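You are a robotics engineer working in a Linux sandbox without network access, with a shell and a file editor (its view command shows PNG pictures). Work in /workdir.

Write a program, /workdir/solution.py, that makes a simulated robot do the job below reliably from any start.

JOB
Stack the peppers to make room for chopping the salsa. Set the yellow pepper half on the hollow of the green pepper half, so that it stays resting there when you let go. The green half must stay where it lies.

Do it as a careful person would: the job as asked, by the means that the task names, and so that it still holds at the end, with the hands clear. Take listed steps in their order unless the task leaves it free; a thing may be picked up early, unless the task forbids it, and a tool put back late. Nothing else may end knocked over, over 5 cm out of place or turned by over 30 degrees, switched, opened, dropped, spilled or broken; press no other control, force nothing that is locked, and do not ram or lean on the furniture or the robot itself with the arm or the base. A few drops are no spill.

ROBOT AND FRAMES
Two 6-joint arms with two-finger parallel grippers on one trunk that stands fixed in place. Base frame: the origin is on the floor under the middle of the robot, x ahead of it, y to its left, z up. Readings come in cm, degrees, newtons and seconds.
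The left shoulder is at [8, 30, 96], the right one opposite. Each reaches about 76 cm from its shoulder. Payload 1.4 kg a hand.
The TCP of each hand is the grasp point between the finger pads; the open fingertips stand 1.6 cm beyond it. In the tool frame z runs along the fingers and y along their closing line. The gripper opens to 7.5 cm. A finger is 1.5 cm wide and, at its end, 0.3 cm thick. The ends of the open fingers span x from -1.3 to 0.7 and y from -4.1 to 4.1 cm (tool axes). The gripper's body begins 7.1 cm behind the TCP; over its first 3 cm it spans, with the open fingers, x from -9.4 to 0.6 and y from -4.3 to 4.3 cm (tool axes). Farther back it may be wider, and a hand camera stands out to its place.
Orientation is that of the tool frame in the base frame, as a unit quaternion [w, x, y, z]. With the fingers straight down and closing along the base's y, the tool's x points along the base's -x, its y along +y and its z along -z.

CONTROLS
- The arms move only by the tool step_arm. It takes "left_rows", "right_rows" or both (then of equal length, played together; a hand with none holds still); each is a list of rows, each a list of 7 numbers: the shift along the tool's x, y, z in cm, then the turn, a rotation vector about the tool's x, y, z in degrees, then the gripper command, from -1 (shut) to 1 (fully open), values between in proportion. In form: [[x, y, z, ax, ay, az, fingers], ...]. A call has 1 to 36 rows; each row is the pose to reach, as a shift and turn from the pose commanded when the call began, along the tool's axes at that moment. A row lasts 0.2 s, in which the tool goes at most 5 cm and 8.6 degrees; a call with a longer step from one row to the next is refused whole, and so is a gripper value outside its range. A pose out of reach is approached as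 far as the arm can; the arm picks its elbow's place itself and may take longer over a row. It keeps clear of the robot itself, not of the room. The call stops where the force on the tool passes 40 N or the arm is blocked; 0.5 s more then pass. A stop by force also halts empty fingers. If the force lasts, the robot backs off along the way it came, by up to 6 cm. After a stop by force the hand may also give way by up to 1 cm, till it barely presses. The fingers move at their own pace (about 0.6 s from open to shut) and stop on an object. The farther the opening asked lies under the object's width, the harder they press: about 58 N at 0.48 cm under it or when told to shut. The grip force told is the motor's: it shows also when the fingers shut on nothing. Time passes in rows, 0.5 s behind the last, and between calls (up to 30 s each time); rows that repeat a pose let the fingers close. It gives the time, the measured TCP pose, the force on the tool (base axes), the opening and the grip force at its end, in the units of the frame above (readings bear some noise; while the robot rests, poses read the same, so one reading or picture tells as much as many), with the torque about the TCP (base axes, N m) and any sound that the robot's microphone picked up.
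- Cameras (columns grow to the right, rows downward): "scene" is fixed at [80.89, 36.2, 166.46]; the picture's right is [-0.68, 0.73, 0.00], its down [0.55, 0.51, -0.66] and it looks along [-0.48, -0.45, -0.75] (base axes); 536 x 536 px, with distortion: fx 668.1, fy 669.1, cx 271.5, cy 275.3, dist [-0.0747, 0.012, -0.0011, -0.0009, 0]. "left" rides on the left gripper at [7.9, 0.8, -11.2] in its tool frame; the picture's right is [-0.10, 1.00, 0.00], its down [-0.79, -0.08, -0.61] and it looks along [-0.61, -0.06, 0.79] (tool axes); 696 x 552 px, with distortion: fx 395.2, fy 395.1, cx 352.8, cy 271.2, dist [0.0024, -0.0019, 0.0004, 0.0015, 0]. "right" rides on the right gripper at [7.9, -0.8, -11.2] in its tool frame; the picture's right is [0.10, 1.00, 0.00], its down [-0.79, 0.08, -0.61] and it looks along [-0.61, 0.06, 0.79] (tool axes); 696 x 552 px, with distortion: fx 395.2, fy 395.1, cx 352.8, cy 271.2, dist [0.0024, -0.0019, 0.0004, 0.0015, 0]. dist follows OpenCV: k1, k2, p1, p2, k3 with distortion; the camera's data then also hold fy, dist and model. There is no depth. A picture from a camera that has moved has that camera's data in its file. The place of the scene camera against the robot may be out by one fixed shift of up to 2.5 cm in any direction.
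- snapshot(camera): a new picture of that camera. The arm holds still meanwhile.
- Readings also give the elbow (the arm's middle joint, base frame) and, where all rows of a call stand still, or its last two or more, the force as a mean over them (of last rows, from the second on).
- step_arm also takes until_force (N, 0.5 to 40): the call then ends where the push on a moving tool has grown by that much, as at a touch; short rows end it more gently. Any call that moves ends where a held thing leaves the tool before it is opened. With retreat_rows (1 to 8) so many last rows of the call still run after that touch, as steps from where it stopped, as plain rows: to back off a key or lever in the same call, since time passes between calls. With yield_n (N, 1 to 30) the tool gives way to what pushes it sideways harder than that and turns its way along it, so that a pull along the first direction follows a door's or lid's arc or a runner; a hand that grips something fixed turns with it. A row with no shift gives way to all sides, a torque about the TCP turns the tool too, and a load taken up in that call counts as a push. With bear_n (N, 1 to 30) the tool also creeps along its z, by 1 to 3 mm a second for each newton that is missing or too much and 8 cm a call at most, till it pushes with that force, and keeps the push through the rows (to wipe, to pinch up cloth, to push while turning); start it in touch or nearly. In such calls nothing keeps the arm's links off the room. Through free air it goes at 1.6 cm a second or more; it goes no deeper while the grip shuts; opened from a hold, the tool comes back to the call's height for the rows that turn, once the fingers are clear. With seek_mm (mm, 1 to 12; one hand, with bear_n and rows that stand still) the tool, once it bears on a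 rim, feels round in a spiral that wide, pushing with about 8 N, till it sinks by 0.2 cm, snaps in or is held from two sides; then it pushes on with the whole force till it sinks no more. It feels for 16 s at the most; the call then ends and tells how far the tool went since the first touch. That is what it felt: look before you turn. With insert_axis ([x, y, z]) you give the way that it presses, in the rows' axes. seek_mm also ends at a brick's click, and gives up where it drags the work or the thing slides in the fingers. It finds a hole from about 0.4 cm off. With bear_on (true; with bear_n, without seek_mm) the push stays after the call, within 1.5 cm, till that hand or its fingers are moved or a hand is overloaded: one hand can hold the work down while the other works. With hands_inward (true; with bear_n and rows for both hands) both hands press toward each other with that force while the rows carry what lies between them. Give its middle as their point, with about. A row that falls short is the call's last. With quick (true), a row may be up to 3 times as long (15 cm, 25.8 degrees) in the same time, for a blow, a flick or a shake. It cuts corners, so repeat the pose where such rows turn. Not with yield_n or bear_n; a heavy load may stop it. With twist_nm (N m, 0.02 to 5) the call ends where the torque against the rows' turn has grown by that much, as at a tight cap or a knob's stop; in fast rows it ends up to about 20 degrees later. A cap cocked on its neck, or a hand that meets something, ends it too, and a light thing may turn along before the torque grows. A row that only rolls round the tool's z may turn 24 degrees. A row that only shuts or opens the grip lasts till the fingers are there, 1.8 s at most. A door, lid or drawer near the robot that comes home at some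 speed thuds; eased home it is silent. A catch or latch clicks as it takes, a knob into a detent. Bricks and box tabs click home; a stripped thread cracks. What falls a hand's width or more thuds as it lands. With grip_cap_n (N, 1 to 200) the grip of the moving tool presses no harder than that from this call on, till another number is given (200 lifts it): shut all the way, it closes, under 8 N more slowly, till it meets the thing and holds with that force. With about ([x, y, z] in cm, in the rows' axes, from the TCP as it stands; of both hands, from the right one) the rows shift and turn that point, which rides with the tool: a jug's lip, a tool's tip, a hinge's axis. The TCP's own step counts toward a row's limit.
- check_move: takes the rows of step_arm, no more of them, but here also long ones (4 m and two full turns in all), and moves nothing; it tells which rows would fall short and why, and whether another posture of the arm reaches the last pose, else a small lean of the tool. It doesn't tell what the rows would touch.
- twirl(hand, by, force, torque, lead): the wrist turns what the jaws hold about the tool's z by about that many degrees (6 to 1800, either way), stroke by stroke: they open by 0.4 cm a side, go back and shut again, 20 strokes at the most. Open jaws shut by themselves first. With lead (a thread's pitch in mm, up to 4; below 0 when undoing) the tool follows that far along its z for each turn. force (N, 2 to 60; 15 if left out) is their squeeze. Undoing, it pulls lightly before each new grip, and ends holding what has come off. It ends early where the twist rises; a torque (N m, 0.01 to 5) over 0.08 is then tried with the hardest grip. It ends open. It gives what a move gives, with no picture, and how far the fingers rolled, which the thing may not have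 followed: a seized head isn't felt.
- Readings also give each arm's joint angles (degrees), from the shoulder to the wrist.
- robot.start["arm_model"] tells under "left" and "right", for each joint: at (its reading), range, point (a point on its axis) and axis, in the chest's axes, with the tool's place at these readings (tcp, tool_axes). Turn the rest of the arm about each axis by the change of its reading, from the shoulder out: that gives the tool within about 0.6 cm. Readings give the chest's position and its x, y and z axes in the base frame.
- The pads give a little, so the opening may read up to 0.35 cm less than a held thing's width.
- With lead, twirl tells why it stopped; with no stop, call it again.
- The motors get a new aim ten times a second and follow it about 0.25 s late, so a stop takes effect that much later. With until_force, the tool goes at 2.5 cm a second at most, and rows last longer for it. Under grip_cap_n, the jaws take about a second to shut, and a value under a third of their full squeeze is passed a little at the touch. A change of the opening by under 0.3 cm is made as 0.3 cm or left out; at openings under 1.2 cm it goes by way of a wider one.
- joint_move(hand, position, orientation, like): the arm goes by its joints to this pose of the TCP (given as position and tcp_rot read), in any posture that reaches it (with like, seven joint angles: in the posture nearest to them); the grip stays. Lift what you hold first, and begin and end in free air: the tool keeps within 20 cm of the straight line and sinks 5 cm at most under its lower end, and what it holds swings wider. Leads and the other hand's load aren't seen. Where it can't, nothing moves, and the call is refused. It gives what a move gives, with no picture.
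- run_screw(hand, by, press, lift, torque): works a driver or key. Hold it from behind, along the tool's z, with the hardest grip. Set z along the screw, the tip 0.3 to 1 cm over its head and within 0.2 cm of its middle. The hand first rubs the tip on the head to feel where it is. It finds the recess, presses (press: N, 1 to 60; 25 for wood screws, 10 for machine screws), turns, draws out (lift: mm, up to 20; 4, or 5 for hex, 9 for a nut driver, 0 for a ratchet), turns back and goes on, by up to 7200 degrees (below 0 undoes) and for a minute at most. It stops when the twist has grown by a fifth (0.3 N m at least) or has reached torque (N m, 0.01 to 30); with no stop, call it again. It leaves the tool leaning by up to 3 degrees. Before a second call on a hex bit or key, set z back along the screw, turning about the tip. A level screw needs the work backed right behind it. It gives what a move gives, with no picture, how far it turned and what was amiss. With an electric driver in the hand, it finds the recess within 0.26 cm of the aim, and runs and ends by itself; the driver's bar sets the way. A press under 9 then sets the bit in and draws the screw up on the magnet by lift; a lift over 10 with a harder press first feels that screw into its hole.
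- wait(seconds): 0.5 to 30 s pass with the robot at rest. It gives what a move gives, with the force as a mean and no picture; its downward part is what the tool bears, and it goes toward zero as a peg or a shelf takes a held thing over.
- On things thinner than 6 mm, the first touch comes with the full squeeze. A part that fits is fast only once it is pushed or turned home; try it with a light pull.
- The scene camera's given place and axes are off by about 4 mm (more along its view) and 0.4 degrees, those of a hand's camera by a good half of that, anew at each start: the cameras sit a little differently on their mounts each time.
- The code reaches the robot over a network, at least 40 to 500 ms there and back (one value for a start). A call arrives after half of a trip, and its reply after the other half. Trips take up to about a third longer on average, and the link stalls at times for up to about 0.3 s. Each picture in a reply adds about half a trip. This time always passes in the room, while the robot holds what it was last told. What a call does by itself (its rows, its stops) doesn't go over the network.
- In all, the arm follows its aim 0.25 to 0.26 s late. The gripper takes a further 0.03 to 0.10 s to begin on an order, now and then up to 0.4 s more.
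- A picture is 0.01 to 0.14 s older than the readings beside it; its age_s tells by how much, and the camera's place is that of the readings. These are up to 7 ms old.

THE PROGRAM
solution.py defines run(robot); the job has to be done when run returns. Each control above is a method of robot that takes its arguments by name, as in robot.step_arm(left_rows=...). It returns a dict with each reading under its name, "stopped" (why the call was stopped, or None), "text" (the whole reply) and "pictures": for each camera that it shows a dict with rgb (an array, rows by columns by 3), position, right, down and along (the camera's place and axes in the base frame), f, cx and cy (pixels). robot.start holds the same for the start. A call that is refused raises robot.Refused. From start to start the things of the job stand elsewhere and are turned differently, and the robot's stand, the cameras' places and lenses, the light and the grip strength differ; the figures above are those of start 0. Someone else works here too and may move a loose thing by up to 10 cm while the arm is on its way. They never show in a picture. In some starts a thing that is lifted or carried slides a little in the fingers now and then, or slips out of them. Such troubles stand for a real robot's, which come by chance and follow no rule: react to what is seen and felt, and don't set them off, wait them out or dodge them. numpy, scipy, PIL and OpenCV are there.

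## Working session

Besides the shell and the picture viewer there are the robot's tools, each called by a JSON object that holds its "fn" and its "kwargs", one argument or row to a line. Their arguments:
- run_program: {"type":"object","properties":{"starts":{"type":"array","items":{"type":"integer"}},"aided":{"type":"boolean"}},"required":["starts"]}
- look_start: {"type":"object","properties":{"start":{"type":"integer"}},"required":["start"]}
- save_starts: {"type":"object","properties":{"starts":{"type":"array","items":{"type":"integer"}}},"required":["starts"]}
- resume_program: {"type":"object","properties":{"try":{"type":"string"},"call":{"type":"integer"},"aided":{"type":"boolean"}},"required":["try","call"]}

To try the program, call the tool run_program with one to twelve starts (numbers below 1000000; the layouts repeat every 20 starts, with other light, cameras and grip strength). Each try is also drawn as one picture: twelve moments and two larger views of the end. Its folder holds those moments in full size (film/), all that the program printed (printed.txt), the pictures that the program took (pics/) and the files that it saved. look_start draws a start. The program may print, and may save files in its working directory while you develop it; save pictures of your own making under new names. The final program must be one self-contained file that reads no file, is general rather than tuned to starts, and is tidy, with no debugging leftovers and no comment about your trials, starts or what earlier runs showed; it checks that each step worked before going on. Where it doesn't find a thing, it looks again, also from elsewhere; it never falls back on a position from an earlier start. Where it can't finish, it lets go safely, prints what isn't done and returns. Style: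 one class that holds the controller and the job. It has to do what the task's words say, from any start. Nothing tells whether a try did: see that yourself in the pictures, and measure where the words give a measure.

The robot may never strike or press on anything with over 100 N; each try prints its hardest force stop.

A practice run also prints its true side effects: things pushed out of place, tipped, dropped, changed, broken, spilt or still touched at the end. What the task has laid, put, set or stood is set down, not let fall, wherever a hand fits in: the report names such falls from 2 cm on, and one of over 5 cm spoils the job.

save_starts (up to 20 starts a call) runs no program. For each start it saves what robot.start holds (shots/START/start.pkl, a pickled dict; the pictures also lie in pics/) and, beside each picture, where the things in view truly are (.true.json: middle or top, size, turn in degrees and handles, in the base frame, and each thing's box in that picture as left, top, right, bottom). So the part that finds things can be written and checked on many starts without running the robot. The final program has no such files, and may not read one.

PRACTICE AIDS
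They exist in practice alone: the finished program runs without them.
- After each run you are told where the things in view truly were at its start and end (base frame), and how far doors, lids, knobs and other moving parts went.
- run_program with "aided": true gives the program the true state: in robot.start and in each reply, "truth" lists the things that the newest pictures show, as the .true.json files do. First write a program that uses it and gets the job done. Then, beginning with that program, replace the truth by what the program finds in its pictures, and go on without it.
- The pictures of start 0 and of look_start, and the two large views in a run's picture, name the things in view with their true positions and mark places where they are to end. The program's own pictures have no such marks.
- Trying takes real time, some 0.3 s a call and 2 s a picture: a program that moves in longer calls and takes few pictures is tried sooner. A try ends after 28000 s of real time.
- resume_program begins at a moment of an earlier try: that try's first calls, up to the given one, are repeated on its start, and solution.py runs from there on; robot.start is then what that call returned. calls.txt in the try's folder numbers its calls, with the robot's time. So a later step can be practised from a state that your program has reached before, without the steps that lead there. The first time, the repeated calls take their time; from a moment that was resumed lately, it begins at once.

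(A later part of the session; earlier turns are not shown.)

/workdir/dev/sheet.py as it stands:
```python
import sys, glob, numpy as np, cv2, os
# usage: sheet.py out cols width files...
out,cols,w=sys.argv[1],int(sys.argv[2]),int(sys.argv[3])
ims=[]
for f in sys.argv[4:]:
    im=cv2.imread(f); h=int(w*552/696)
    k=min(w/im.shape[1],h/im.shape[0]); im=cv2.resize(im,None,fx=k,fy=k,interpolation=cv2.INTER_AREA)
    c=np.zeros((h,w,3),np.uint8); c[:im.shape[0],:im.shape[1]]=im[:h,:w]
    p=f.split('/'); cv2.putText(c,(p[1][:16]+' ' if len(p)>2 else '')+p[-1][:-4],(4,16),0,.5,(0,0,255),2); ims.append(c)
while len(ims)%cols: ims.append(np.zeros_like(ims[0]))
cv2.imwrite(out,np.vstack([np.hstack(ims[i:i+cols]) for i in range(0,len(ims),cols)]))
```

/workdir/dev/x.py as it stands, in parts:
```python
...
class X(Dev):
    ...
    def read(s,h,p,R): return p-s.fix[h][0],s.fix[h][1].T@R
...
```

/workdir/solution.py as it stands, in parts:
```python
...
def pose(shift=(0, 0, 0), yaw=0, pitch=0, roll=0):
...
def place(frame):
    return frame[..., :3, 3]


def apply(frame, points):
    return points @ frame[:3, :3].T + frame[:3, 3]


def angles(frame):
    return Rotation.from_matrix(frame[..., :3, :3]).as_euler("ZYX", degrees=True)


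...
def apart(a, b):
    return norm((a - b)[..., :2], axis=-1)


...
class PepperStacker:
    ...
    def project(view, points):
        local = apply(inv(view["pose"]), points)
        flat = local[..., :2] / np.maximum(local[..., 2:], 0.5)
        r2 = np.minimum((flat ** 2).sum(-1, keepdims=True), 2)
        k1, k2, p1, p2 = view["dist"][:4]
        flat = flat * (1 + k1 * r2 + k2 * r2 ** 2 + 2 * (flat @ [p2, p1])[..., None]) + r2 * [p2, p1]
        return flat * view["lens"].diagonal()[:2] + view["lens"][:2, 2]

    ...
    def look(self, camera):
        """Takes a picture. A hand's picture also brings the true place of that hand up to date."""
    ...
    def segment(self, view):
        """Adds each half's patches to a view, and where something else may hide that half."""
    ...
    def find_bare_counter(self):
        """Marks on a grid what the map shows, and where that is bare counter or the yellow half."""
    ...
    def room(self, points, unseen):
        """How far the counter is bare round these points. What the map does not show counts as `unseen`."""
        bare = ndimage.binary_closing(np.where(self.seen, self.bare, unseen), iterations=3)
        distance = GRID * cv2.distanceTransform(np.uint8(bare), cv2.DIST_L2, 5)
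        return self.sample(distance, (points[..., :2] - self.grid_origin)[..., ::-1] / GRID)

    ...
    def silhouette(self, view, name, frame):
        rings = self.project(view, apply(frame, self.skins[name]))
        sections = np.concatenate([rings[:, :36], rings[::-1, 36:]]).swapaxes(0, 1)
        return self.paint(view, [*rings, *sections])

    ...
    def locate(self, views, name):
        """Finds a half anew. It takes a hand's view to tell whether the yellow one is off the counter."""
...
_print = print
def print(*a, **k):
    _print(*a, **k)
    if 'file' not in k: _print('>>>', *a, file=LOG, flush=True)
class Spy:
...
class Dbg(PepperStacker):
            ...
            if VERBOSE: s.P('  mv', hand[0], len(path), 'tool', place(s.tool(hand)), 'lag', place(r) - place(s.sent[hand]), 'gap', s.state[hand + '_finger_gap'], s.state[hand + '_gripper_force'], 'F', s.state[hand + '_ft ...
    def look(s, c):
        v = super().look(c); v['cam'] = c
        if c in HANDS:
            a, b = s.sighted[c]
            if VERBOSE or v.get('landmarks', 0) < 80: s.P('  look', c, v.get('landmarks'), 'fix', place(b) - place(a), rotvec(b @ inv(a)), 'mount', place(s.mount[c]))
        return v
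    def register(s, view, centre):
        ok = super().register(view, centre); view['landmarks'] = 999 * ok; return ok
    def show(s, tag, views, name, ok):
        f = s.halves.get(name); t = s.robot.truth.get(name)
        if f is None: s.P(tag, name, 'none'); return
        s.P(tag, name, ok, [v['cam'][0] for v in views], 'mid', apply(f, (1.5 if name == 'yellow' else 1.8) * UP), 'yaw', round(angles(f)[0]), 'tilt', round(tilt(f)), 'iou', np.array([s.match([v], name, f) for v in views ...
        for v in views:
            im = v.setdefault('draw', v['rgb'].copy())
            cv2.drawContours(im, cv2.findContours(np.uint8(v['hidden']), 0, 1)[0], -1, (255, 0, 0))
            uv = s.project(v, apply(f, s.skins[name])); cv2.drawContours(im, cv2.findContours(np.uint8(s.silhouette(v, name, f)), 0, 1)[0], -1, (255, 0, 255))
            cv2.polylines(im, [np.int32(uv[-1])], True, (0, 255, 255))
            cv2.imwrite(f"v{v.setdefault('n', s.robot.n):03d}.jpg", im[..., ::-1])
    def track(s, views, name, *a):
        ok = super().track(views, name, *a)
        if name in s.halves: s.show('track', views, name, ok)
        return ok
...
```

{"fn": "run_program", "kwargs": {
  "starts": [263,283,303,323,252,272,258,278,236,221,222,224]
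}}

```text
start 263: the program ran to its end; ended at 103 s after 53 calls; force stops 0; side effects: none; picture: runs/028_start263/film.png
truly, at the start (base frame, cm): yellow pepper half middle [67.0, 7.4, 91.5], turned -58.0 degrees; green pepper half middle [54.4, -10.9, 91.8], turned -76.0 degrees; right middle cupboard door middle [49.9, -27.6, 50.5], turned to 0.0 degrees (shut 0.0, open 108.0); left middle cupboard door middle [49.9, 17.2, 50.5], turned to 0.0 degrees (shut 0.0, open 108.0); stock cube middle [82.9, -24.4, 92.3], turned -90.0 degrees; pepper bowl middle [83.7, -30.8, 93.7], turned -90.0 degrees
truly, at the end (base frame, cm): yellow pepper half middle [54.5, -11.0, 94.6], turned -73.0 degrees; green pepper half middle [54.4, -10.9, 91.8], turned -75.0 degrees
truly, parts that move: right middle cupboard door turns from 0 (shut) to 108 (open) degrees: 0 at the start, 0 to 0 on the way, 0 at the end; left middle cupboard door turns from 0 (shut) to 108 (open) degrees: 0 at the start, 0 to 0 on the way, 0 at the end
The yellow half rests on the hollow of the green half.

start 283: the program ran to its end; ended at 113 s after 53 calls; force stops 0; side effects: none; picture: runs/028_start283/film.png
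truly, at the start (base frame, cm): yellow pepper half middle [67.0, 7.4, 91.5], turned -58.0 degrees; green pepper half middle [54.4, -10.9, 91.8], turned -76.0 degrees; teaspoon middle [61.0, 55.0, 90.7], turned -82.0 degrees; pastry brush middle [69.0, 57.0, 90.6], turned -75.0 degrees; right middle cupboard door middle [49.9, -27.6, 50.5], turned to 0.0 degrees (shut 0.0, open 108.0); left middle cupboard door middle [49.9, 17.2, 50.5], turned to 0.0 degrees (shut 0.0, open 108.0); stock cube middle [82.9, -24.4, 92.3], turned -90.0 degrees; pepper bowl middle [83.7, -30.8, 93.7], turned -90.0 degrees
truly, at the end (base frame, cm): yellow pepper half middle [54.4, -10.9, 94.6], turned -64.0 degrees; green pepper half middle [54.4, -10.9, 91.8], turned -75.0 degrees; teaspoon middle [61.0, 55.0, 90.7], turned -82.0 degrees
truly, parts that move: right middle cupboard door turns from 0 (shut) to 108 (open) degrees: 0 at the start, 0 to 0 on the way, 0 at the end; left middle cupboard door turns from 0 (shut) to 108 (open) degrees: 0 at the start, 0 to 0 on the way, 0 at the end
The yellow half rests on the hollow of the green half.

start 303: the program ran to its end; ended at 104 s after 59 calls; force stops 0; side effects: none; picture: runs/028_start303/film.png
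truly, at the start (base frame, cm): yellow pepper half middle [67.0, 7.4, 91.5], turned -58.0 degrees; green pepper half middle [54.4, -10.9, 91.8], turned -76.0 degrees; teaspoon middle [61.0, 55.0, 90.7], turned -82.0 degrees; right middle cupboard door middle [49.9, -27.6, 50.5], turned to 0.0 degrees (shut 0.0, open 108.0); left middle cupboard door middle [49.9, 17.2, 50.5], turned to 0.0 degrees (shut 0.0, open 108.0)
truly, at the end (base frame, cm): yellow pepper half middle [54.4, -10.9, 94.6], turned -67.0 degrees; green pepper half middle [54.3, -10.9, 91.8], turned -76.0 degrees; teaspoon middle [61.0, 55.0, 90.7], turned -82.0 degrees
truly, parts that move: right middle cupboard door turns from 0 (shut) to 108 (open) degrees: 0 at the start, 0 to 0 on the way, 0 at the end; left middle cupboard door turns from 0 (shut) to 108 (open) degrees: 0 at the start, 0 to 0 on the way, 0 at the end
The yellow half rests on the hollow of the green half.

start 323: the program ran to its end; ended at 92 s after 55 calls; force stops 0; side effects: none; picture: runs/028_start323/film.png
truly, at the start (base frame, cm): yellow pepper half middle [67.0, 7.4, 91.5], turned -58.0 degrees; green pepper half middle [54.4, -10.9, 91.8], turned -76.0 degrees; teaspoon middle [61.0, 55.0, 90.7], turned -82.0 degrees; pastry brush middle [69.0, 57.0, 90.6], turned -75.0 degrees; right middle cupboard door middle [49.9, -27.6, 50.5], turned to 0.0 degrees (shut 0.0, open 108.0); left middle cupboard door middle [49.9, 17.2, 50.5], turned to 0.0 degrees (shut 0.0, open 108.0); stock cube middle [82.9, -24.4, 92.3], turned -90.0 degrees; pepper bowl middle [83.7, -30.8, 93.7], turned -90.0 degrees
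truly, at the end (base frame, cm): yellow pepper half middle [54.5, -10.9, 94.6], turned -70.0 degrees; green pepper half middle [54.4, -10.9, 91.8], turned -75.0 degrees; teaspoon middle [61.0, 55.0, 90.7], turned -82.0 degrees
truly, parts that move: right middle cupboard door turns from 0 (shut) to 108 (open) degrees: 0 at the start, 0 to 0 on the way, 0 at the end; left middle cupboard door turns from 0 (shut) to 108 (open) degrees: 0 at the start, 0 to 0 on the way, 0 at the end
The yellow half rests on the hollow of the green half.

start 252: the program ran to its end; ended at 94 s after 52 calls; force stops 0; side effects: none; picture: runs/028_start252/film.png
truly, at the start (base frame, cm): yellow pepper half middle [57.4, 0.7, 91.5], turned 103.0 degrees; green pepper half middle [46.4, -3.3, 91.8], turned 71.0 degrees; left middle cupboard door middle [39.9, 27.2, 50.5], turned to 0.0 degrees (shut 0.0, open 108.0); right middle cupboard door middle [39.9, -17.6, 50.5], turned to 0.0 degrees (shut 0.0, open 108.0); pepper bowl middle [73.7, -20.8, 93.7], turned -90.0 degrees; stock cube middle [72.9, -14.4, 92.3], turned -90.0 degrees
truly, at the end (base frame, cm): yellow pepper half middle [46.4, -3.2, 94.6], turned 61.0 degrees; green pepper half middle [46.4, -3.3, 91.8], turned 71.0 degrees; kitchen scale tare button middle [50.8, -83.1, 91.9], slid to -0.0 (shut 0.0, open 0.2)
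truly, parts that move: left middle cupboard door turns from 0 (shut) to 108 (open) degrees: 0 at the start, 0 to 0 on the way, 0 at the end; right middle cupboard door turns from 0 (shut) to 108 (open) degrees: 0 at the start, 0 to 0 on the way, 0 at the end; kitchen scale tare button slides from 0 (shut) to 2 (open) mm: -0 at the start, -0 to -0 on the way, -0 at the end
The yellow half rests on the hollow of the green half.

start 272: the program ran to its end; ended at 92 s after 50 calls; force stops 0; side effects: none; picture: runs/028_start272/film.png
truly, at the start (base frame, cm): yellow pepper half middle [57.4, 0.7, 91.5], turned 103.0 degrees; green pepper half middle [46.4, -3.3, 91.8], turned 71.0 degrees; left middle cupboard door middle [39.9, 27.2, 50.5], turned to 0.0 degrees (shut 0.0, open 108.0); right middle cupboard door middle [39.9, -17.6, 50.5], turned to 0.0 degrees (shut 0.0, open 108.0); pepper bowl middle [73.7, -20.8, 93.7], turned -90.0 degrees; stock cube middle [72.9, -14.4, 92.3], turned -90.0 degrees
truly, at the end (base frame, cm): yellow pepper half middle [46.3, -3.3, 94.6], turned 54.0 degrees; green pepper half middle [46.5, -3.3, 91.8], turned 71.0 degrees; teaspoon middle [51.0, 65.0, 90.7], turned -82.0 degrees; pastry brush middle [59.0, 67.0, 90.6], turned -75.0 degrees; kitchen scale tare button middle [50.8, -83.1, 91.9], slid to -0.0 (shut 0.0, open 0.2)
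truly, parts that move: left middle cupboard door turns from 0 (shut) to 108 (open) degrees: 0 at the start, 0 to 0 on the way, 0 at the end; right middle cupboard door turns from 0 (shut) to 108 (open) degrees: 0 at the start, 0 to 0 on the way, 0 at the end; kitchen scale tare button slides from 0 (shut) to 2 (open) mm: -0 at the start, -0 to -0 on the way, -0 at the end
The yellow half rests on the hollow of the green half.

start 258: the program ran to its end; ended at 122 s after 60 calls; force stops 0; side effects: none; picture: runs/028_start258/film.png
truly, at the start (base frame, cm): yellow pepper half middle [63.2, 7.2, 91.5], turned -56.0 degrees; green pepper half middle [50.2, -21.4, 91.8], turned -145.0 degrees; teaspoon middle [61.0, 55.0, 90.7], turned -82.0 degrees; pastry brush middle [69.0, 57.0, 90.6], turned -75.0 degrees; left middle cupboard door middle [49.9, 17.2, 50.5], turned to 0.0 degrees (shut 0.0, open 108.0); right middle cupboard door middle [49.9, -27.6, 50.5], turned to 0.0 degrees (shut 0.0, open 108.0)
truly, at the end (base frame, cm): yellow pepper half middle [50.1, -21.7, 94.6], turned -56.0 degrees; green pepper half middle [50.1, -21.5, 91.8], turned -145.0 degrees; teaspoon middle [61.0, 55.0, 90.7], turned -82.0 degrees
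truly, parts that move: left middle cupboard door turns from 0 (shut) to 108 (open) degrees: 0 at the start, 0 to 0 on the way, 0 at the end; right middle cupboard door turns from 0 (shut) to 108 (open) degrees: 0 at the start, 0 to 0 on the way, 0 at the end
The yellow half rests on the hollow of the green half.

start 278: the program ran to its end; ended at 98 s after 53 calls; force stops 0; side effects: none; picture: runs/028_start278/film.png
truly, at the start (base frame, cm): yellow pepper half middle [63.2, 7.2, 91.5], turned -56.0 degrees; green pepper half middle [50.2, -21.4, 91.8], turned -145.0 degrees; teaspoon middle [61.0, 55.0, 90.7], turned -82.0 degrees; pastry brush middle [69.0, 57.0, 90.6], turned -75.0 degrees; left middle cupboard door middle [49.9, 17.2, 50.5], turned to 0.0 degrees (shut 0.0, open 108.0); right middle cupboard door middle [49.9, -27.6, 50.5], turned to 0.0 degrees (shut 0.0, open 108.0)
truly, at the end (base frame, cm): yellow pepper half middle [49.9, -21.6, 94.7], turned -84.0 degrees; green pepper half middle [50.1, -21.5, 91.8], turned -145.0 degrees
truly, parts that move: left middle cupboard door turns from 0 (shut) to 108 (open) degrees: 0 at the start, 0 to 0 on the way, 0 at the end; right middle cupboard door turns from 0 (shut) to 108 (open) degrees: 0 at the start, 0 to 0 on the way, 0 at the end
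The yellow half rests on the hollow of the green half.

start 236: the program ran to its end; ended at 109 s after 71 calls; force stops 0; side effects: none; picture: runs/028_start236/film.png
truly, at the start (base frame, cm): yellow pepper half middle [51.1, 10.7, 91.5], turned 75.0 degrees; green pepper half middle [50.8, -19.3, 91.8], turned 94.0 degrees; right middle cupboard door middle [44.9, -22.6, 50.5], turned to 0.0 degrees (shut 0.0, open 108.0); left middle cupboard door middle [44.9, 22.2, 50.5], turned to 0.0 degrees (shut 0.0, open 108.0)
truly, at the end (base frame, cm): yellow pepper half middle [50.8, -19.2, 94.6], turned 94.0 degrees; green pepper half middle [50.8, -19.2, 91.8], turned 94.0 degrees
truly, parts that move: right middle cupboard door turns from 0 (shut) to 108 (open) degrees: 0 at the start, 0 to 0 on the way, 0 at the end; left middle cupboard door turns from 0 (shut) to 108 (open) degrees: 0 at the start, 0 to 0 on the way, 0 at the end
The yellow half rests on the hollow of the green half.

start 221: the program ran to its end; ended at 72 s after 30 calls; force stops 0; side effects: none; picture: runs/028_start221/film.png
truly, at the start (base frame, cm): yellow pepper half middle [53.6, 23.0, 91.5], turned 10.0 degrees; green pepper half middle [45.3, -3.7, 91.8], turned -73.0 degrees; kitchen scale tare button middle [45.8, -73.1, 91.9], slid to -0.0 (shut 0.0, open 0.2); kitchen scale middle [54.0, -67.0, 90.9], turned -86.0 degrees
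truly, at the end (base frame, cm): yellow pepper half middle [45.6, -3.9, 94.6], turned 20.0 degrees; green pepper half middle [45.3, -3.7, 91.8], turned -74.0 degrees; kitchen scale tare button middle [45.8, -73.1, 91.9], slid to -0.0 (shut 0.0, open 0.2); teaspoon middle [46.0, 75.0, 90.7], turned -82.0 degrees; kitchen scale middle [54.0, -67.0, 90.9], turned -86.0 degrees; pastry brush middle [54.0, 77.0, 90.6], turned -75.0 degrees; top pan unit pan drawer middle [54.6, -65.4, 77.0], slid to 0.0 (shut 0.0, open 47.5)
truly, parts that move: kitchen scale tare button slides from 0 (shut) to 2 (open) mm: -0 at the start, -0 to -0 on the way, -0 at the end; top pan unit pan drawer slides from 0 (shut) to 475 (open) mm: 0 at the start, 0 to 0 on the way, 0 at the end
The yellow half rests on the hollow of the green half.

start 222: the program ran to its end; ended at 58 s after 31 calls; force stops 0; side effects: none; picture: runs/028_start222/film.png
truly, at the start (base frame, cm): yellow pepper half middle [59.3, 23.6, 91.5], turned -118.0 degrees; green pepper half middle [57.1, 0.5, 91.8], turned 46.0 degrees; left middle cupboard door middle [39.9, 32.2, 50.5], turned to 0.0 degrees (shut 0.0, open 108.0); right middle cupboard door middle [39.9, -12.6, 50.5], turned to 0.0 degrees (shut 0.0, open 108.0)
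truly, at the end (base frame, cm): yellow pepper half middle [57.3, 0.3, 94.7], turned -119.0 degrees; green pepper half middle [57.1, 0.5, 91.8], turned 45.0 degrees; kitchen scale tare button middle [50.8, -78.1, 91.9], slid to -0.0 (shut 0.0, open 0.2); kitchen scale middle [59.0, -72.0, 90.9], turned -86.0 degrees
truly, parts that move: left middle cupboard door turns from 0 (shut) to 108 (open) degrees: 0 at the start, 0 to 0 on the way, 0 at the end; right middle cupboard door turns from 0 (shut) to 108 (open) degrees: 0 at the start, 0 to 0 on the way, 0 at the end; kitchen scale tare button slides from 0 (shut) to 2 (open) mm: -0 at the start, -0 to -0 on the way, -0 at the end
The yellow half rests on the hollow of the green half.

start 224: the program ran to its end; ended at 54 s after 28 calls; force stops 0; side effects: none; picture: runs/028_start224/film.png
truly, at the start (base frame, cm): yellow pepper half middle [53.6, 27.6, 91.5], turned 70.0 degrees; green pepper half middle [51.4, 4.4, 91.8], turned -120.0 degrees; kitchen scale tare button middle [45.8, -73.1, 91.9], slid to -0.0 (shut 0.0, open 0.2); kitchen scale middle [54.0, -67.0, 90.9], turned -86.0 degrees; top pan unit pan drawer middle [54.6, -65.4, 77.0], slid to 0.0 (shut 0.0, open 47.5)
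truly, at the end (base frame, cm): yellow pepper half middle [51.6, 4.2, 94.7], turned 70.0 degrees; green pepper half middle [51.4, 4.4, 91.8], turned -121.0 degrees; kitchen scale middle [54.0, -67.0, 90.9], turned -86.0 degrees; top pan unit pan drawer middle [54.6, -65.4, 77.0], slid to 0.0 (shut 0.0, open 47.5)
truly, parts that move: kitchen scale tare button slides from 0 (shut) to 2 (open) mm: -0 at the start, -0 to -0 on the way, -0 at the end; top pan unit pan drawer slides from 0 (shut) to 475 (open) mm: 0 at the start, 0 to 0 on the way, 0 at the end
The yellow half rests on the hollow of the green half.
```

```bash
cd /workdir && cat dev/moved.py | head -30; cut -c1-150 runs/028_start236/log.txt | grep -v " look " | sed -n 18,100p; for d in runs/027_* runs/028_*; do echo -n "$d: "; grep "track yellow" $d/log.txt | awk '{for(i=1;i<=NF;i++) if($i=="tilt") printf "%s ", $(i+1)}' | tr ' ' '\n' | sort -n | tail -1; done | tr '\n' ' '
```

```text
import re,sys,numpy as np
for d in sys.argv[1:]:
    L=open(d+'/log.txt').read().split('\n'); P=[]
    for l in L:
        m=re.search(r"(search|track) yellow True (\[.*?\]) mid \[(.*?)\]",l)
        if m: P.append(np.array(m[3].split(),float))
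        if 'gap 6.' in l or 'gap 1.' in l: break
    P=np.array(P); d1=np.linalg.norm(P-P[0],axis=1).max()
    if d1>0.8: print(d,round(d1,1))
[15|29.5]   mv l 1 tool [51.03  9.35 92.26] lag [ 0.02 -0.13  0.44] gap 7.5 0.1 F [3.8, -2.8, 2.9] 
[16|29.5] track yellow True ['l'] mid [51.42  9.23 91.5 ] yaw 75 tilt 0 iou [0.98]
[17|32.3]   mv l 4 tool [51.05  9.38 91.99] lag [ 0.03 -0.15  0.21] gap 6.27 8.9 F [2.5, -1.5, 0.8] 
[18|32.3] track yellow True ['l'] mid [51.41  9.2  91.51] yaw 74 tilt 1 iou [0.98]
[19|34.8]   mv l 6 tool [50.77  9.55 95.75] lag [-0.25  0.03 -0.52] gap 6.27 8.9 F [-4.1, 1.5, -3.1] 
[20|35.9]   mv l 2 tool [51.09  9.39 97.05] lag [-0.21  0.05  0.06] gap 6.27 8.5 F [-6.3, 2.9, -3.2] 
[21|36.8]   mv l 1 tool [51.1   9.33 96.89] lag [-0.16  0.01  0.47] gap 6.27 8.7 F [1.1, -1.1, 1.2] 
[22|37.7]   mv l 1 tool [51.07  9.35 96.35] lag [-0.14 -0.01  0.34] gap 6.27 8.8 F [-1.5, 0.0, 0.0] 
[23|37.7] track yellow True ['l'] mid [51.44  9.11 96.02] yaw 77 tilt 2 iou [0.98]
[24|40.5]   mv l 7 tool [47.88  3.52 96.52] lag [-0.12  0.17  0.12] gap 6.27 8.6 F [-5.9, 4.4, -2.5] 
[25|40.5] track yellow True ['l'] mid [48.33  3.49 95.99] yaw 94 tilt 6 iou [0.97]
[26|43.1]   mv l 6 tool [48.05  3.31 92.19] lag [-0.06  0.11  0.19] gap 6.27 8.4 F [-0.3, -1.2, 0.7] 
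[27|44.7]   mv l 4 tool [48.1   3.27 92.18] lag [-0.01  0.07  0.18] gap 7.48 0.1 F [1.7, -0.5, 1.4] 
[28|46.2]   mv l 4 tool [47.81  3.22 94.48] lag [-0.08  0.03 -0.47] gap 7.48 0.0 F [-2.8, 2.2, -3.3] 
[29|47.9]   mv l 5 tool [45.98  3.09 99.6 ] lag [ 0.07  0.03 -0.89] gap 7.48 0.0 F [-0.4, 0.6, -2.4] 
[32|55.2]   mv l 26 tool [ 20.1   52.57 101.68] lag [-0.19 -0.29 -0.1 ] gap 7.48 0.1 F [-0.6, -2.9, -1.8] 
[33|55.2] track green True ['l', 's'] mid [ 51.17 -21.07  91.8 ] yaw 94 tilt 0 iou [0.   0.96]
[33|55.2] track yellow True ['l', 's'] mid [48.48  3.33 91.41] yaw 94 tilt 2 iou [0.95 0.96]
[33|55.2] PLAN right stack ypr [  4.65 -35.     0.  ] slack 2.2 
[35|63.5]   mv r 29 tool [45.27  2.85 99.77] lag [ 0.03 -0.24  0.24] gap 7.5 0.1 F [-6.9, -7.9, -4.2] 
[36|63.5] search yellow True ['r', 's'] mid [48.53  3.41 91.5 ] yaw 95 tilt 0 iou [0.95 0.96]
[36|63.5] track yellow True ['r'] mid [48.48  3.36 91.5 ] yaw 95 tilt 0 iou [0.96]
[36|63.5] PLAN right stack ypr [  5.46 -35.    -0.  ] slack 1.7 
[37|67.5]   mv r 8 tool [47.85  3.42 95.5 ] lag [-0.22 -0.14  0.31] gap 7.5 0.0 F [-6.0, -5.6, -2.0] 
[38|68.4]   mv r 1 tool [48.13  3.59 95.5 ] lag [-0.19  0.12  0.37] gap 7.5 0.0 F [-2.7, -1.2, 0.2] 
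[39|69.3]   mv r 1 tool [48.13  3.45 95.28] lag [-0.16  0.25  0.22] gap 7.5 0.1 F [-5.5, -4.9, -1.5] 
[40|70.2]   mv r 1 tool [48.19  3.35 95.3 ] lag [-0.07  0.27  0.09] gap 7.5 0.0 F [1.5, 2.9, 0.9] 
[41|70.2] track yellow True ['r'] mid [48.46  3.32 91.5 ] yaw 95 tilt 0 iou [0.95]
[42|71.7]   mv r 1 tool [47.95  3.29 95.3 ] lag [-0.19  0.28 -0.05] gap 7.5 0.0 F [2.8, 3.3, 1.5] 
[43|71.7] track yellow True ['r'] mid [48.46  3.31 91.5 ] yaw 95 tilt 0 iou [0.96]
[44|73.9]   mv r 4 tool [47.97  3.29 92.03] lag [-0.29  0.29 -0.46] gap 7.5 0.1 F [5.2, 4.7, 2.4] 
[45|74.8]   mv r 1 tool [48.15  3.18 92.11] lag [-0.21  0.18 -0.78] gap 7.5 0.1 F [4.8, 6.1, 0.8] 
[46|75.7]   mv r 1 tool [48.07  3.21 92.09] lag [-0.21  0.11 -1.13] gap 7.5 0.0 F [0.9, 1.0, -1.6] 
[47|76.5]   mv r 1 tool [48.19  3.3  93.2 ] lag [-0.09  0.13 -0.37] gap 7.5 0.1 F [-2.0, -2.0, -1.6] 
[48|76.5] track yellow True ['r'] mid [48.5   3.32 91.5 ] yaw 95 tilt 0 iou [0.94]
[49|78.4]   mv r 1 tool [48.23  3.17 92.82] lag [0.02 0.01 0.02] gap 7.5 0.1 F [2.5, 3.8, 1.5] 
[50|79.2]   mv r 1 tool [48.1   3.22 92.78] lag [ 0.01 -0.05  0.37] gap 7.5 0.1 F [0.6, 0.2, 1.1] 
[51|80.1]   mv r 1 tool [48.11  3.32 92.69] lag [ 0.01 -0.02  0.63] gap 7.5 0.0 F [2.7, 1.1, 1.8] 
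[52|80.1] track yellow True ['r'] mid [48.46  3.29 91.5 ] yaw 95 tilt 0 iou [0.93]
[53|82.9]   mv r 4 tool [48.25  3.22 92.65] lag [0.04 0.03 0.56] gap 6.27 9.5 F [0.1, -1.0, 1.2] 
[54|82.9] track yellow True ['r'] mid [48.43  3.06 91.52] yaw 93 tilt 4 iou [0.95]
[55|85.4]   mv r 6 tool [48.1   2.99 96.6 ] lag [-0.1  -0.21  0.05] gap 6.27 9.8 F [-5.6, -6.1, -2.5] 
[56|86.3]   mv r 1 tool [48.21  3.19 96.91] lag [-0.13 -0.25 -0.14] gap 6.27 9.9 F [-10.2, -10.6, -4.8] 
[57|86.3] track yellow True ['r'] mid [48.41  3.04 95.95] yaw 93 tilt 6 iou [0.95]
[58|90.7]   mv r 15 tool [ 49.59 -12.69  96.31] lag [-0.21  0.13 -0.75] gap 6.27 9.5 F [4.6, 3.5, 0.7] 
[59|91.9]   mv r 3 tool [ 49.5  -12.76  97.48] lag [-0.3   0.06 -1.13] gap 6.27 9.6 F [-1.6, -0.6, -3.5] 
[60|92.8]   mv r 1 tool [ 49.66 -12.7   98.11] lag [-0.23  0.05 -0.88] gap 6.27 9.9 F [-3.3, -0.4, -3.4] 
[61|92.8] track yellow True ['r'] mid [ 49.57 -12.75  97.33] yaw 94 tilt 5 iou [0.97]
[62|95.9]   mv r 9 tool [ 50.42 -20.69  97.28] lag [-0.18  0.09 -0.62] gap 6.27 9.4 F [5.7, 2.4, 1.7] 
[63|95.9] track yellow True ['r'] mid [ 50.6  -21.04  96.22] yaw 93 tilt 4 iou [0.95]
[63|95.9] track green True ['r'] mid [ 51.27 -20.97  91.8 ] yaw 97 tilt 0 iou [0.97]
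[64|97.6]   mv r 2 tool [ 50.65 -20.83  96.61] lag [-0.23 -0.    0.03] gap 6.27 9.5 F [1.5, 0.3, 1.0] 
[65|98.5]   mv r 1 tool [ 50.69 -20.72  96.25] lag [-0.25  0.01  0.31] gap 6.27 9.3 F [-4.1, -1.5, 0.7] 
[66|100.2]   mv r 4 tool [ 50.71 -20.75  96.13] lag [-0.23 -0.02  0.19] gap 7.48 0.1 F [-2.4, -1.8, -0.2] 
[67|101.7]   mv r 4 tool [ 50.54 -20.68  98.3 ] lag [-0.12  0.06 -0.56] gap 7.48 0.0 F [-1.5, -1.3, -3.2] 
[68|103.4]   mv r 5 tool [ 48.26 -20.86 103.29] lag [ 0.1  -0.06 -0.81] gap 7.48 0.0 F [0.1, -0.5, -2.3] 
[70|109.0]   mv r 21 tool [ 20.   -55.72 102.24] lag [ 0.02  0.18 -0.04] gap 7.48 0.0 F [-1.5, 1.8, -1.4] 
[71|109.0] track green True ['r', 's'] mid [ 51.22 -20.93  91.8 ] yaw 96 tilt 0 iou [0.98 0.97]
[71|109.0] track yellow True ['r', 's'] mid [ 51.13 -20.99  94.4 ] yaw 90 tilt 2 iou [0.94 0.94]
>>> The yellow half rests on the hollow of the green half.
runs/027_start200: 6 runs/027_start203: 5 runs/027_start212: 7 runs/027_start214: 10 runs/027_start216: 8 runs/027_start217: 2 runs/027_start218: 7 runs/027_start219: 5 runs/027_start223: 8 runs/027_start232: 7 runs/027_start238: 6 runs/027_start243: 7 runs/028_start221: 9 runs/028_start222: 11 runs/028_start224: 7 runs/028_start236: 6 runs/028_start252: 7 runs/028_start258: 5 runs/028_start263: 8 runs/028_start272: 7 runs/028_start278: 6 runs/028_start283: 8 runs/028_start303: 5 runs/028_start323: 3 
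```

```bash
cd /workdir && cat dev/inject.py dev/mki.sh; python3 dev/moved.py runs/02[2678]_*
```

```text
import zlib
class Inj(Dbg):
    done = False
    def setup(s):
        s.rng = np.random.default_rng(zlib.crc32(s.robot.start['pictures']['scene']['rgb'].tobytes()))
        s.kind = s.rng.choice(list(KINDS)); _print('INJECT', s.kind)
    def survey(s, views):
        super().survey(views)
        if not s.done and s.kind in 'AB':
            s.done = True; n = 'yellow' if s.kind == 'A' else 'green'; other = 'green' if s.kind == 'A' else 'yellow'
            s.find_bare_counter()
            for _ in range(500):
                d = apply(pose(yaw=s.rng.uniform(0, 360)), np.array([s.rng.uniform(3, 10), 0, 0])); p = place(s.halves[n]) + d
                if apart(p, place(s.halves[other])) > 10 and s.room(p[None], False)[0] > 2 and p[0] < 60: break
            s.halves[n] = pose(p, angles(s.halves[n])[0] + s.rng.uniform(-30, 30)); _print('  belief of', n, 'off by', d)
    def drop(s):
        s.done = True; h = s.hand; _print('  drop at foot', s.foot(), 'hollow', s.hollow())
        s.robot.step_arm(**{h + '_rows': [[0] * 6 + [1]] * 5}); s.state.update(s.robot.step_arm(**{h + '_rows': [[0] * 6 + [-1]] * 6}))
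        raise RuntimeError('injected slip')
    def go(s, hand, tool, pace=3.5):
        if not s.done and s.held is not None and (s.kind == 'C' and pace == 1.8 or s.kind == 'D' and pace == 1.5):
            f = s.rng.uniform(0.1, 0.9); t = s.tool(hand); t[:3, 3] += f * (place(tool) - place(t))
            try: super().go(hand, t, pace)
            except RuntimeError: pass
            s.drop()
        super().go(hand, tool, pace)
def run(robot):
    spy = Spy(robot)
    try: j = Inj(spy); j.setup(); j.run()
    except Exception as e: print('CRASH', repr(e), __import__('traceback').format_exc()[-700:])
    finally: pickle.dump((robot.start, spy.log), open('log.pkl', 'wb'))
#!/bin/sh
cd /workdir; (cat dev/main.py; echo "VERBOSE=1; KINDS='$1'"; cat dev/dbg.py dev/inject.py) > solution.py
runs/022_start118 2.0
```

```bash
cd /workdir && python3 - <<'E'
s=open('dev/inject.py').read()
s=s.replace('''    def drop(s):''','''    def look(s, c):
        v = super().look(c)
        if c != 'scene' or s.done or s.kind not in 'EF': return v
        s.done = True; n, other = ('yellow', 'green') if s.kind == 'E' else ('green', 'yellow')
        s.map = v; s.locate([v], n); s.locate([v], other); s.find_bare_counter(); F = s.halves[n]
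        r = s.rng.choice([0.7, 1.2, 2, 4, 7, 10, 10])
        for _ in range(900):
            d = apply(pose(yaw=s.rng.uniform(0, 360)), np.array([r, 0, 0])); p = place(F) + d
            if apart(p, place(s.halves[other])) > 10 and (r < 5 or s.room(p[None], False)[0] > 3) and p[0] < 66: break
        turn = s.rng.uniform(-25, 25); G = pose(p, angles(F)[0] + turn); _print('  picture of', n, 'off by', d, round(turn))
        sq = np.array([[4, 4, 2.5], [-4, 4, 2.5], [-4, -4, 2.5], [4, -4, 2.5]])
        H = cv2.getPerspectiveTransform(np.float32(s.project(v, apply(F, sq))), np.float32(s.project(v, apply(G, sq))))
        m = s.silhouette(v, n, F); rgb = v['rgb'].copy(); size = m.shape[::-1]
        old = ndimage.binary_dilation(m, iterations=5); ys, xs = np.nonzero(old)
        ring = ndimage.binary_dilation(old, iterations=14) & ~ndimage.binary_dilation(old, iterations=4)
        fill = rgb[ring][s.rng.integers(ring.sum(), size=m.shape)]; rgb[old] = np.uint8(np.clip(1.5 * cv2.GaussianBlur(np.float32(fill), (0, 0), .6) - .5 * rgb[ring].mean(0), 0, 255))[old]
        m2 = cv2.warpPerspective(np.float32(m), H, size)[..., None]
        rgb = np.uint8(rgb * (1 - m2) + m2 * cv2.warpPerspective(v['rgb'], H, size))
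        s.halves = {}
        return s.segment(dict(rgb=rgb, pose=v['pose'], lens=v['lens'], dist=v['dist'], hidden=v['hidden'], shade=np.log(rgb.mean(2, dtype=np.float32) + 10), cam='scene'))
    def drop(s):''')
open('dev/inject.py','w').write(s)
E
dev/mki.sh EEF; python3 - <<'E'
import os,pickle
os.makedirs('/tmp/x',exist_ok=True); os.chdir('/tmp/x')
exec(open('/workdir/solution.py').read())
for d in ('028_start221','028_start222','028_start224'):
    st,log=pickle.load(open(f'/workdir/runs/{d}/log.pkl','rb'))
    class R:
        start=st; Refused=KeyError
        def snapshot(s,camera): return [l for l in log if l[0]=='snapshot'][0][2]
    j=Inj(Spy(R())); j.setup(); v=j.look('scene'); j.map=v; print([ (j.locate([v],n), place(j.halves[n])) for n in ('yellow','green')]); cv2.imwrite(d+'.png',v['rgb'][...,::-1])
E
python3 dev/sheet.py dev/s.png 3 500 /tmp/x/028*.png
```

```text
INJECT E
  picture of yellow off by [8.59 5.13 0.  ] 2
[(True, array([60.71, 28.12, 90.  ])), (True, array([43.88, -4.29, 90.  ]))]
INJECT E
  picture of yellow off by [ 3.43 -2.06  0.  ] 5
[(True, array([62.1, 21.9, 90. ])), (True, array([56.48,  0.89, 90.  ]))]
INJECT E
  picture of yellow off by [-1.35 -1.48  0.  ] 15
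[(True, array([52.53, 25.15, 90.  ])), (True, array([51.89,  2.75, 90.  ]))]
```

View /workdir/dev/s.png

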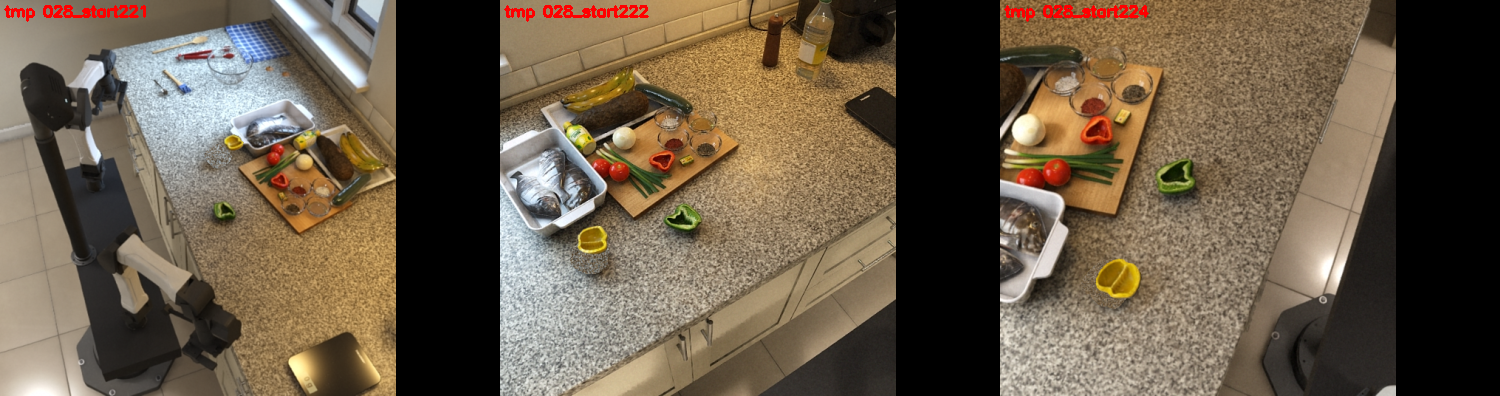

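{"fn": "run_program", "kwargs": {
  "starts": [160,161,162,164,165,166,167,168,169,170,171,174],
  "aided": true
}}

```text
start 160: the program ran to its end; ended at 128 s after 62 calls; force stops 0; side effects: none; picture: runs/029_start160/film.png
truly, at the start (base frame, cm): yellow pepper half middle [50.3, 12.1, 91.5], turned -176.0 degrees; green pepper half middle [52.2, -13.9, 91.8], turned -53.0 degrees; kitchen scale middle [54.0, -72.0, 90.9], turned -86.0 degrees
truly, at the end (base frame, cm): yellow pepper half middle [52.3, -13.7, 94.6], turned -58.0 degrees; green pepper half middle [52.3, -13.9, 91.8], turned -52.0 degrees; teaspoon middle [46.0, 70.0, 90.7], turned -82.0 degrees; kitchen scale tare button middle [45.8, -78.1, 91.9], slid to -0.0 (shut 0.0, open 0.2); kitchen scale middle [54.0, -72.0, 90.9], turned -86.0 degrees; pastry brush middle [54.0, 72.0, 90.6], turned -75.0 degrees
truly, parts that move: kitchen scale tare button slides from 0 (shut) to 2 (open) mm: -0 at the start, -0 to -0 on the way, -0 at the end
INJECT E
  picture of yellow off by [-1.98 -0.28  0.  ] 18
The yellow half rests on the hollow of the green half.

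start 161: the program ran to its end; ended at 64 s after 33 calls; force stops 0; side effects: none; picture: runs/029_start161/film.png
truly, at the start (base frame, cm): yellow pepper half middle [53.6, 23.0, 91.5], turned 10.0 degrees; green pepper half middle [45.3, -3.7, 91.8], turned -73.0 degrees; kitchen scale middle [54.0, -67.0, 90.9], turned -86.0 degrees
truly, at the end (base frame, cm): yellow pepper half middle [45.6, -4.0, 94.7], turned 19.0 degrees; green pepper half middle [45.4, -3.9, 91.8], turned -73.0 degrees; kitchen scale tare button middle [45.8, -73.1, 91.9], slid to -0.0 (shut 0.0, open 0.2); teaspoon middle [46.0, 75.0, 90.7], turned -82.0 degrees; kitchen scale middle [54.0, -67.0, 90.9], turned -86.0 degrees; pastry brush middle [54.0, 77.0, 90.6], turned -75.0 degrees; top pan unit pan drawer middle [54.6, -65.4, 77.0], slid to 0.0 (shut 0.0, open 47.5)
truly, parts that move: top pan unit pan drawer slides from 0 (shut) to 475 (open) mm: 0 at the start, 0 to 0 on the way, 0 at the end; kitchen scale tare button slides from 0 (shut) to 2 (open) mm: -0 at the start, -0 to -0 on the way, -0 at the end
INJECT E
  picture of yellow off by [ 0.78 -0.91  0.  ] 15
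The yellow half rests on the hollow of the green half.

start 162: the program ran to its end; ended at 73 s after 36 calls; force stops 0; side effects: none; picture: runs/029_start162/film.png
truly, at the start (base frame, cm): yellow pepper half middle [59.3, 23.6, 91.5], turned -118.0 degrees; green pepper half middle [57.1, 0.5, 91.8], turned 46.0 degrees; left middle cupboard door middle [39.9, 32.2, 50.5], turned to 0.0 degrees (shut 0.0, open 108.0); right middle cupboard door middle [39.9, -12.6, 50.5], turned to 0.0 degrees (shut 0.0, open 108.0); teaspoon middle [51.0, 70.0, 90.7], turned -82.0 degrees
truly, at the end (base frame, cm): yellow pepper half middle [57.4, 0.3, 94.7], turned -120.0 degrees; green pepper half middle [57.1, 0.5, 91.8], turned 45.0 degrees; teaspoon middle [51.0, 70.0, 90.7], turned -82.0 degrees; kitchen scale middle [59.0, -72.0, 90.9], turned -86.0 degrees; pastry brush middle [59.0, 72.0, 90.6], turned -75.0 degrees
truly, parts that move: left middle cupboard door turns from 0 (shut) to 108 (open) degrees: 0 at the start, 0 to 0 on the way, 0 at the end; right middle cupboard door turns from 0 (shut) to 108 (open) degrees: 0 at the start, 0 to 0 on the way, 0 at the end
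INJECT E
  picture of yellow off by [4.37 5.47 0.  ] -20
The yellow half rests on the hollow of the green half.

start 164: the program ran to its end; ended at 79 s after 39 calls; force stops 0; side effects: none; picture: runs/029_start164/film.png
truly, at the start (base frame, cm): yellow pepper half middle [53.6, 27.6, 91.5], turned 70.0 degrees; green pepper half middle [51.4, 4.4, 91.8], turned -120.0 degrees; kitchen scale tare button middle [45.8, -73.1, 91.9], slid to -0.0 (shut 0.0, open 0.2); kitchen scale middle [54.0, -67.0, 90.9], turned -86.0 degrees; top pan unit pan drawer middle [54.6, -65.4, 77.0], slid to 0.0 (shut 0.0, open 47.5)
truly, at the end (base frame, cm): yellow pepper half middle [52.4, 3.8, 94.7], turned 61.0 degrees; green pepper half middle [51.5, 4.4, 91.8], turned -120.0 degrees; teaspoon middle [46.0, 75.0, 90.7], turned -82.0 degrees; kitchen scale middle [54.0, -67.0, 90.9], turned -86.0 degrees; pastry brush middle [54.0, 77.0, 90.6], turned -75.0 degrees; top pan unit pan drawer middle [54.6, -65.4, 77.0], slid to 0.0 (shut 0.0, open 47.5)
truly, parts that move: kitchen scale tare button slides from 0 (shut) to 2 (open) mm: -0 at the start, -0 to -0 on the way, -0 at the end; top pan unit pan drawer slides from 0 (shut) to 475 (open) mm: 0 at the start, 0 to 0 on the way, 0 at the end
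INJECT E
  picture of yellow off by [ 3.39 -9.41  0.  ] -7
The yellow half rests on the hollow of the green half.

start 165: the program ran to its end; ended at 63 s after 33 calls; force stops 0; side effects: none; picture: runs/029_start165/film.png
truly, at the start (base frame, cm): yellow pepper half middle [49.9, 24.7, 91.5], turned -53.0 degrees; green pepper half middle [42.4, -13.4, 91.8], turned -24.0 degrees; kitchen scale middle [54.0, -72.0, 90.9], turned -86.0 degrees; teaspoon middle [46.0, 70.0, 90.7], turned -82.0 degrees
truly, at the end (base frame, cm): yellow pepper half middle [43.1, -13.7, 94.7], turned -144.0 degrees; green pepper half middle [42.4, -13.4, 91.8], turned -24.0 degrees; teaspoon middle [46.0, 70.0, 90.7], turned -82.0 degrees; kitchen scale tare button middle [45.8, -78.1, 91.9], slid to -0.0 (shut 0.0, open 0.2); pastry brush middle [54.0, 72.0, 90.6], turned -75.0 degrees; kitchen scale middle [54.0, -72.0, 90.9], turned -86.0 degrees
truly, parts that move: kitchen scale tare button slides from 0 (shut) to 2 (open) mm: -0 at the start, -0 to -0 on the way, -0 at the end
INJECT E
  picture of yellow off by [-3.82  1.19  0.  ] -2
The yellow half rests on the hollow of the green half.

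start 166: the program ran to its end; ended at 117 s after 59 calls; force stops 0; side effects: none; picture: runs/029_start166/film.png
truly, at the start (base frame, cm): yellow pepper half middle [42.1, 14.8, 91.5], turned -91.0 degrees; green pepper half middle [50.8, -10.8, 91.8], turned -83.0 degrees; kitchen scale middle [54.0, -72.0, 90.9], turned -86.0 degrees
truly, at the end (base frame, cm): yellow pepper half middle [51.4, -11.2, 94.7], turned -132.0 degrees; green pepper half middle [50.8, -10.8, 91.8], turned -82.0 degrees; teaspoon middle [46.0, 70.0, 90.7], turned -82.0 degrees; kitchen scale tare button middle [45.8, -78.1, 91.9], slid to -0.0 (shut 0.0, open 0.2); pastry brush middle [54.0, 72.0, 90.6], turned -75.0 degrees; kitchen scale middle [54.0, -72.0, 90.9], turned -86.0 degrees
truly, parts that move: kitchen scale tare button slides from 0 (shut) to 2 (open) mm: -0 at the start, -0 to -0 on the way, -0 at the end
INJECT F
  picture of green off by [-9.57  2.89  0.  ] -12
A step failed: the green half is out of this hand's reach.
The yellow half rests on the hollow of the green half.

start 167: the program ran to its end; ended at 98 s after 49 calls; force stops 0; side effects: none; picture: runs/029_start167/film.png
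truly, at the start (base frame, cm): yellow pepper half middle [50.8, 6.8, 91.5], turned 162.0 degrees; green pepper half middle [48.7, -7.5, 91.8], turned 12.0 degrees; pastry brush middle [54.0, 67.0, 90.6], turned -75.0 degrees; kitchen scale middle [54.0, -77.0, 90.9], turned -86.0 degrees
truly, at the end (base frame, cm): yellow pepper half middle [48.7, -7.3, 94.6], turned 122.0 degrees; green pepper half middle [48.7, -7.5, 91.8], turned 12.0 degrees; pastry brush middle [54.0, 67.0, 90.6], turned -75.0 degrees; kitchen scale tare button middle [45.8, -83.1, 91.9], slid to -0.0 (shut 0.0, open 0.2); kitchen scale middle [54.0, -77.0, 90.9], turned -86.0 degrees
truly, parts that move: kitchen scale tare button slides from 0 (shut) to 2 (open) mm: -0 at the start, -0 to -0 on the way, -0 at the end
INJECT F
  picture of green off by [0.65 3.95 0.  ] 0
The yellow half rests on the hollow of the green half.

start 168: the program ran to its end; ended at 67 s after 37 calls; force stops 0; side effects: none; picture: runs/029_start168/film.png
truly, at the start (base frame, cm): yellow pepper half middle [42.6, 5.7, 91.5], turned -174.0 degrees; green pepper half middle [44.0, -7.8, 91.8], turned 171.0 degrees; kitchen scale middle [54.0, -72.0, 90.9], turned -86.0 degrees
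truly, at the end (base frame, cm): yellow pepper half middle [43.9, -7.9, 94.6], turned -176.0 degrees; green pepper half middle [44.0, -7.8, 91.8], turned 171.0 degrees; kitchen scale tare button middle [45.8, -78.1, 91.9], slid to -0.0 (shut 0.0, open 0.2); kitchen scale middle [54.0, -72.0, 90.9], turned -86.0 degrees
truly, parts that move: kitchen scale tare button slides from 0 (shut) to 2 (open) mm: -0 at the start, -0 to -0 on the way, -0 at the end
INJECT F
  picture of green off by [-1.64 -1.15  0.  ] 5
The yellow half rests on the hollow of the green half.

start 169: the program ran to its end; ended at 60 s after 30 calls; force stops 0; side effects: none; picture: runs/029_start169/film.png
truly, at the start (base frame, cm): yellow pepper half middle [52.5, 27.4, 91.5], turned -78.0 degrees; green pepper half middle [43.8, 1.3, 91.8], turned -97.0 degrees; kitchen scale tare button middle [45.8, -73.1, 91.9], slid to -0.0 (shut 0.0, open 0.2); kitchen scale middle [54.0, -67.0, 90.9], turned -86.0 degrees; top pan unit pan drawer middle [54.6, -65.4, 77.0], slid to 0.0 (shut 0.0, open 47.5)
truly, at the end (base frame, cm): yellow pepper half middle [44.2, 1.0, 94.7], turned -119.0 degrees; green pepper half middle [43.8, 1.2, 91.8], turned -97.0 degrees; kitchen scale tare button middle [45.8, -73.1, 91.9], slid to -0.0 (shut 0.0, open 0.2); teaspoon middle [46.0, 75.0, 90.7], turned -82.0 degrees; kitchen scale middle [54.0, -67.0, 90.9], turned -86.0 degrees; pastry brush middle [54.0, 77.0, 90.6], turned -75.0 degrees; top pan unit pan drawer middle [54.6, -65.4, 77.0], slid to 0.0 (shut 0.0, open 47.5)
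truly, parts that move: kitchen scale tare button slides from 0 (shut) to 2 (open) mm: -0 at the start, -0 to -0 on the way, -0 at the end; top pan unit pan drawer slides from 0 (shut) to 475 (open) mm: 0 at the start, 0 to 0 on the way, 0 at the end
INJECT E
  picture of yellow off by [-0.3   1.98  0.  ] -15
The yellow half rests on the hollow of the green half.

start 170: the program ran to its end; ended at 71 s after 36 calls; force stops 0; side effects: none; picture: runs/029_start170/film.png
truly, at the start (base frame, cm): yellow pepper half middle [49.0, 8.3, 91.5], turned 105.0 degrees; green pepper half middle [47.8, -17.4, 91.8], turned -148.0 degrees; kitchen scale tare button middle [45.8, -78.1, 91.9], slid to -0.0 (shut 0.0, open 0.2); kitchen scale middle [54.0, -72.0, 90.9], turned -86.0 degrees
truly, at the end (base frame, cm): yellow pepper half middle [47.8, -17.5, 94.7], turned 106.0 degrees; green pepper half middle [47.7, -17.5, 91.8], turned -147.0 degrees; kitchen scale tare button middle [45.8, -78.1, 91.9], slid to -0.0 (shut 0.0, open 0.2); pastry brush middle [54.0, 72.0, 90.6], turned -75.0 degrees; kitchen scale middle [54.0, -72.0, 90.9], turned -86.0 degrees
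truly, parts that move: kitchen scale tare button slides from 0 (shut) to 2 (open) mm: -0 at the start, -0 to -0 on the way, -0 at the end
INJECT E
  picture of yellow off by [ 1.2 -6.9  0. ] -2
The yellow half rests on the hollow of the green half.

start 171: the program ran to its end; ended at 233 s after 93 calls; force stops 0; side effects: none; picture: runs/029_start171/film.png
truly, at the start (base frame, cm): yellow pepper half middle [38.6, 9.4, 91.5], turned 156.0 degrees; green pepper half middle [40.7, -2.1, 91.8], turned 58.0 degrees; kitchen scale middle [54.0, -72.0, 90.9], turned -86.0 degrees; teaspoon middle [46.0, 70.0, 90.7], turned -82.0 degrees
truly, at the end (base frame, cm): yellow pepper half middle [38.6, 9.4, 91.5], turned 156.0 degrees; green pepper half middle [40.7, -2.1, 91.8], turned 58.0 degrees; teaspoon middle [46.0, 70.0, 90.7], turned -82.0 degrees; kitchen scale tare button middle [45.8, -78.1, 91.9], slid to -0.0 (shut 0.0, open 0.2); pastry brush middle [54.0, 72.0, 90.6], turned -75.0 degrees; kitchen scale middle [54.0, -72.0, 90.9], turned -86.0 degrees
truly, parts that move: kitchen scale tare button slides from 0 (shut) to 2 (open) mm: -0 at the start, -0 to -0 on the way, -0 at the end
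INJECT F
  picture of green off by [-6.9   1.19  0.  ] -5
A step failed: the yellow half has moved.
A step failed: the yellow half has moved.
A step failed: the yellow half has moved.
A step failed: the yellow half has moved.
A step failed: the yellow half has moved.
A step failed: the yellow half has moved.
A step failed: the yellow half has moved.
A step failed: the yellow half has moved.
A step failed: the yellow half has moved.
Not done: the yellow half is not seen to rest on the green half.

start 174: the program ran to its end; ended at 115 s after 60 calls; force stops 0; side effects: none; picture: runs/029_start174/film.png
truly, at the start (base frame, cm): yellow pepper half middle [51.2, 9.0, 91.5], turned -146.0 degrees; green pepper half middle [45.3, -18.6, 91.8], turned -85.0 degrees; pastry brush middle [54.0, 67.0, 90.6], turned -75.0 degrees; kitchen scale middle [54.0, -77.0, 90.9], turned -86.0 degrees
truly, at the end (base frame, cm): yellow pepper half middle [45.5, -18.8, 94.7], turned 144.0 degrees; green pepper half middle [45.3, -18.6, 91.8], turned -86.0 degrees; teaspoon middle [46.0, 65.0, 90.7], turned -82.0 degrees; pastry brush middle [54.0, 67.0, 90.6], turned -75.0 degrees; kitchen scale tare button middle [45.8, -83.1, 91.9], slid to -0.0 (shut 0.0, open 0.2); kitchen scale middle [54.0, -77.0, 90.9], turned -86.0 degrees
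truly, parts that move: kitchen scale tare button slides from 0 (shut) to 2 (open) mm: -0 at the start, -0 to -0 on the way, -0 at the end
INJECT E
  picture of yellow off by [-3.07 -2.57  0.  ] 23
The yellow half rests on the hollow of the green half.
```

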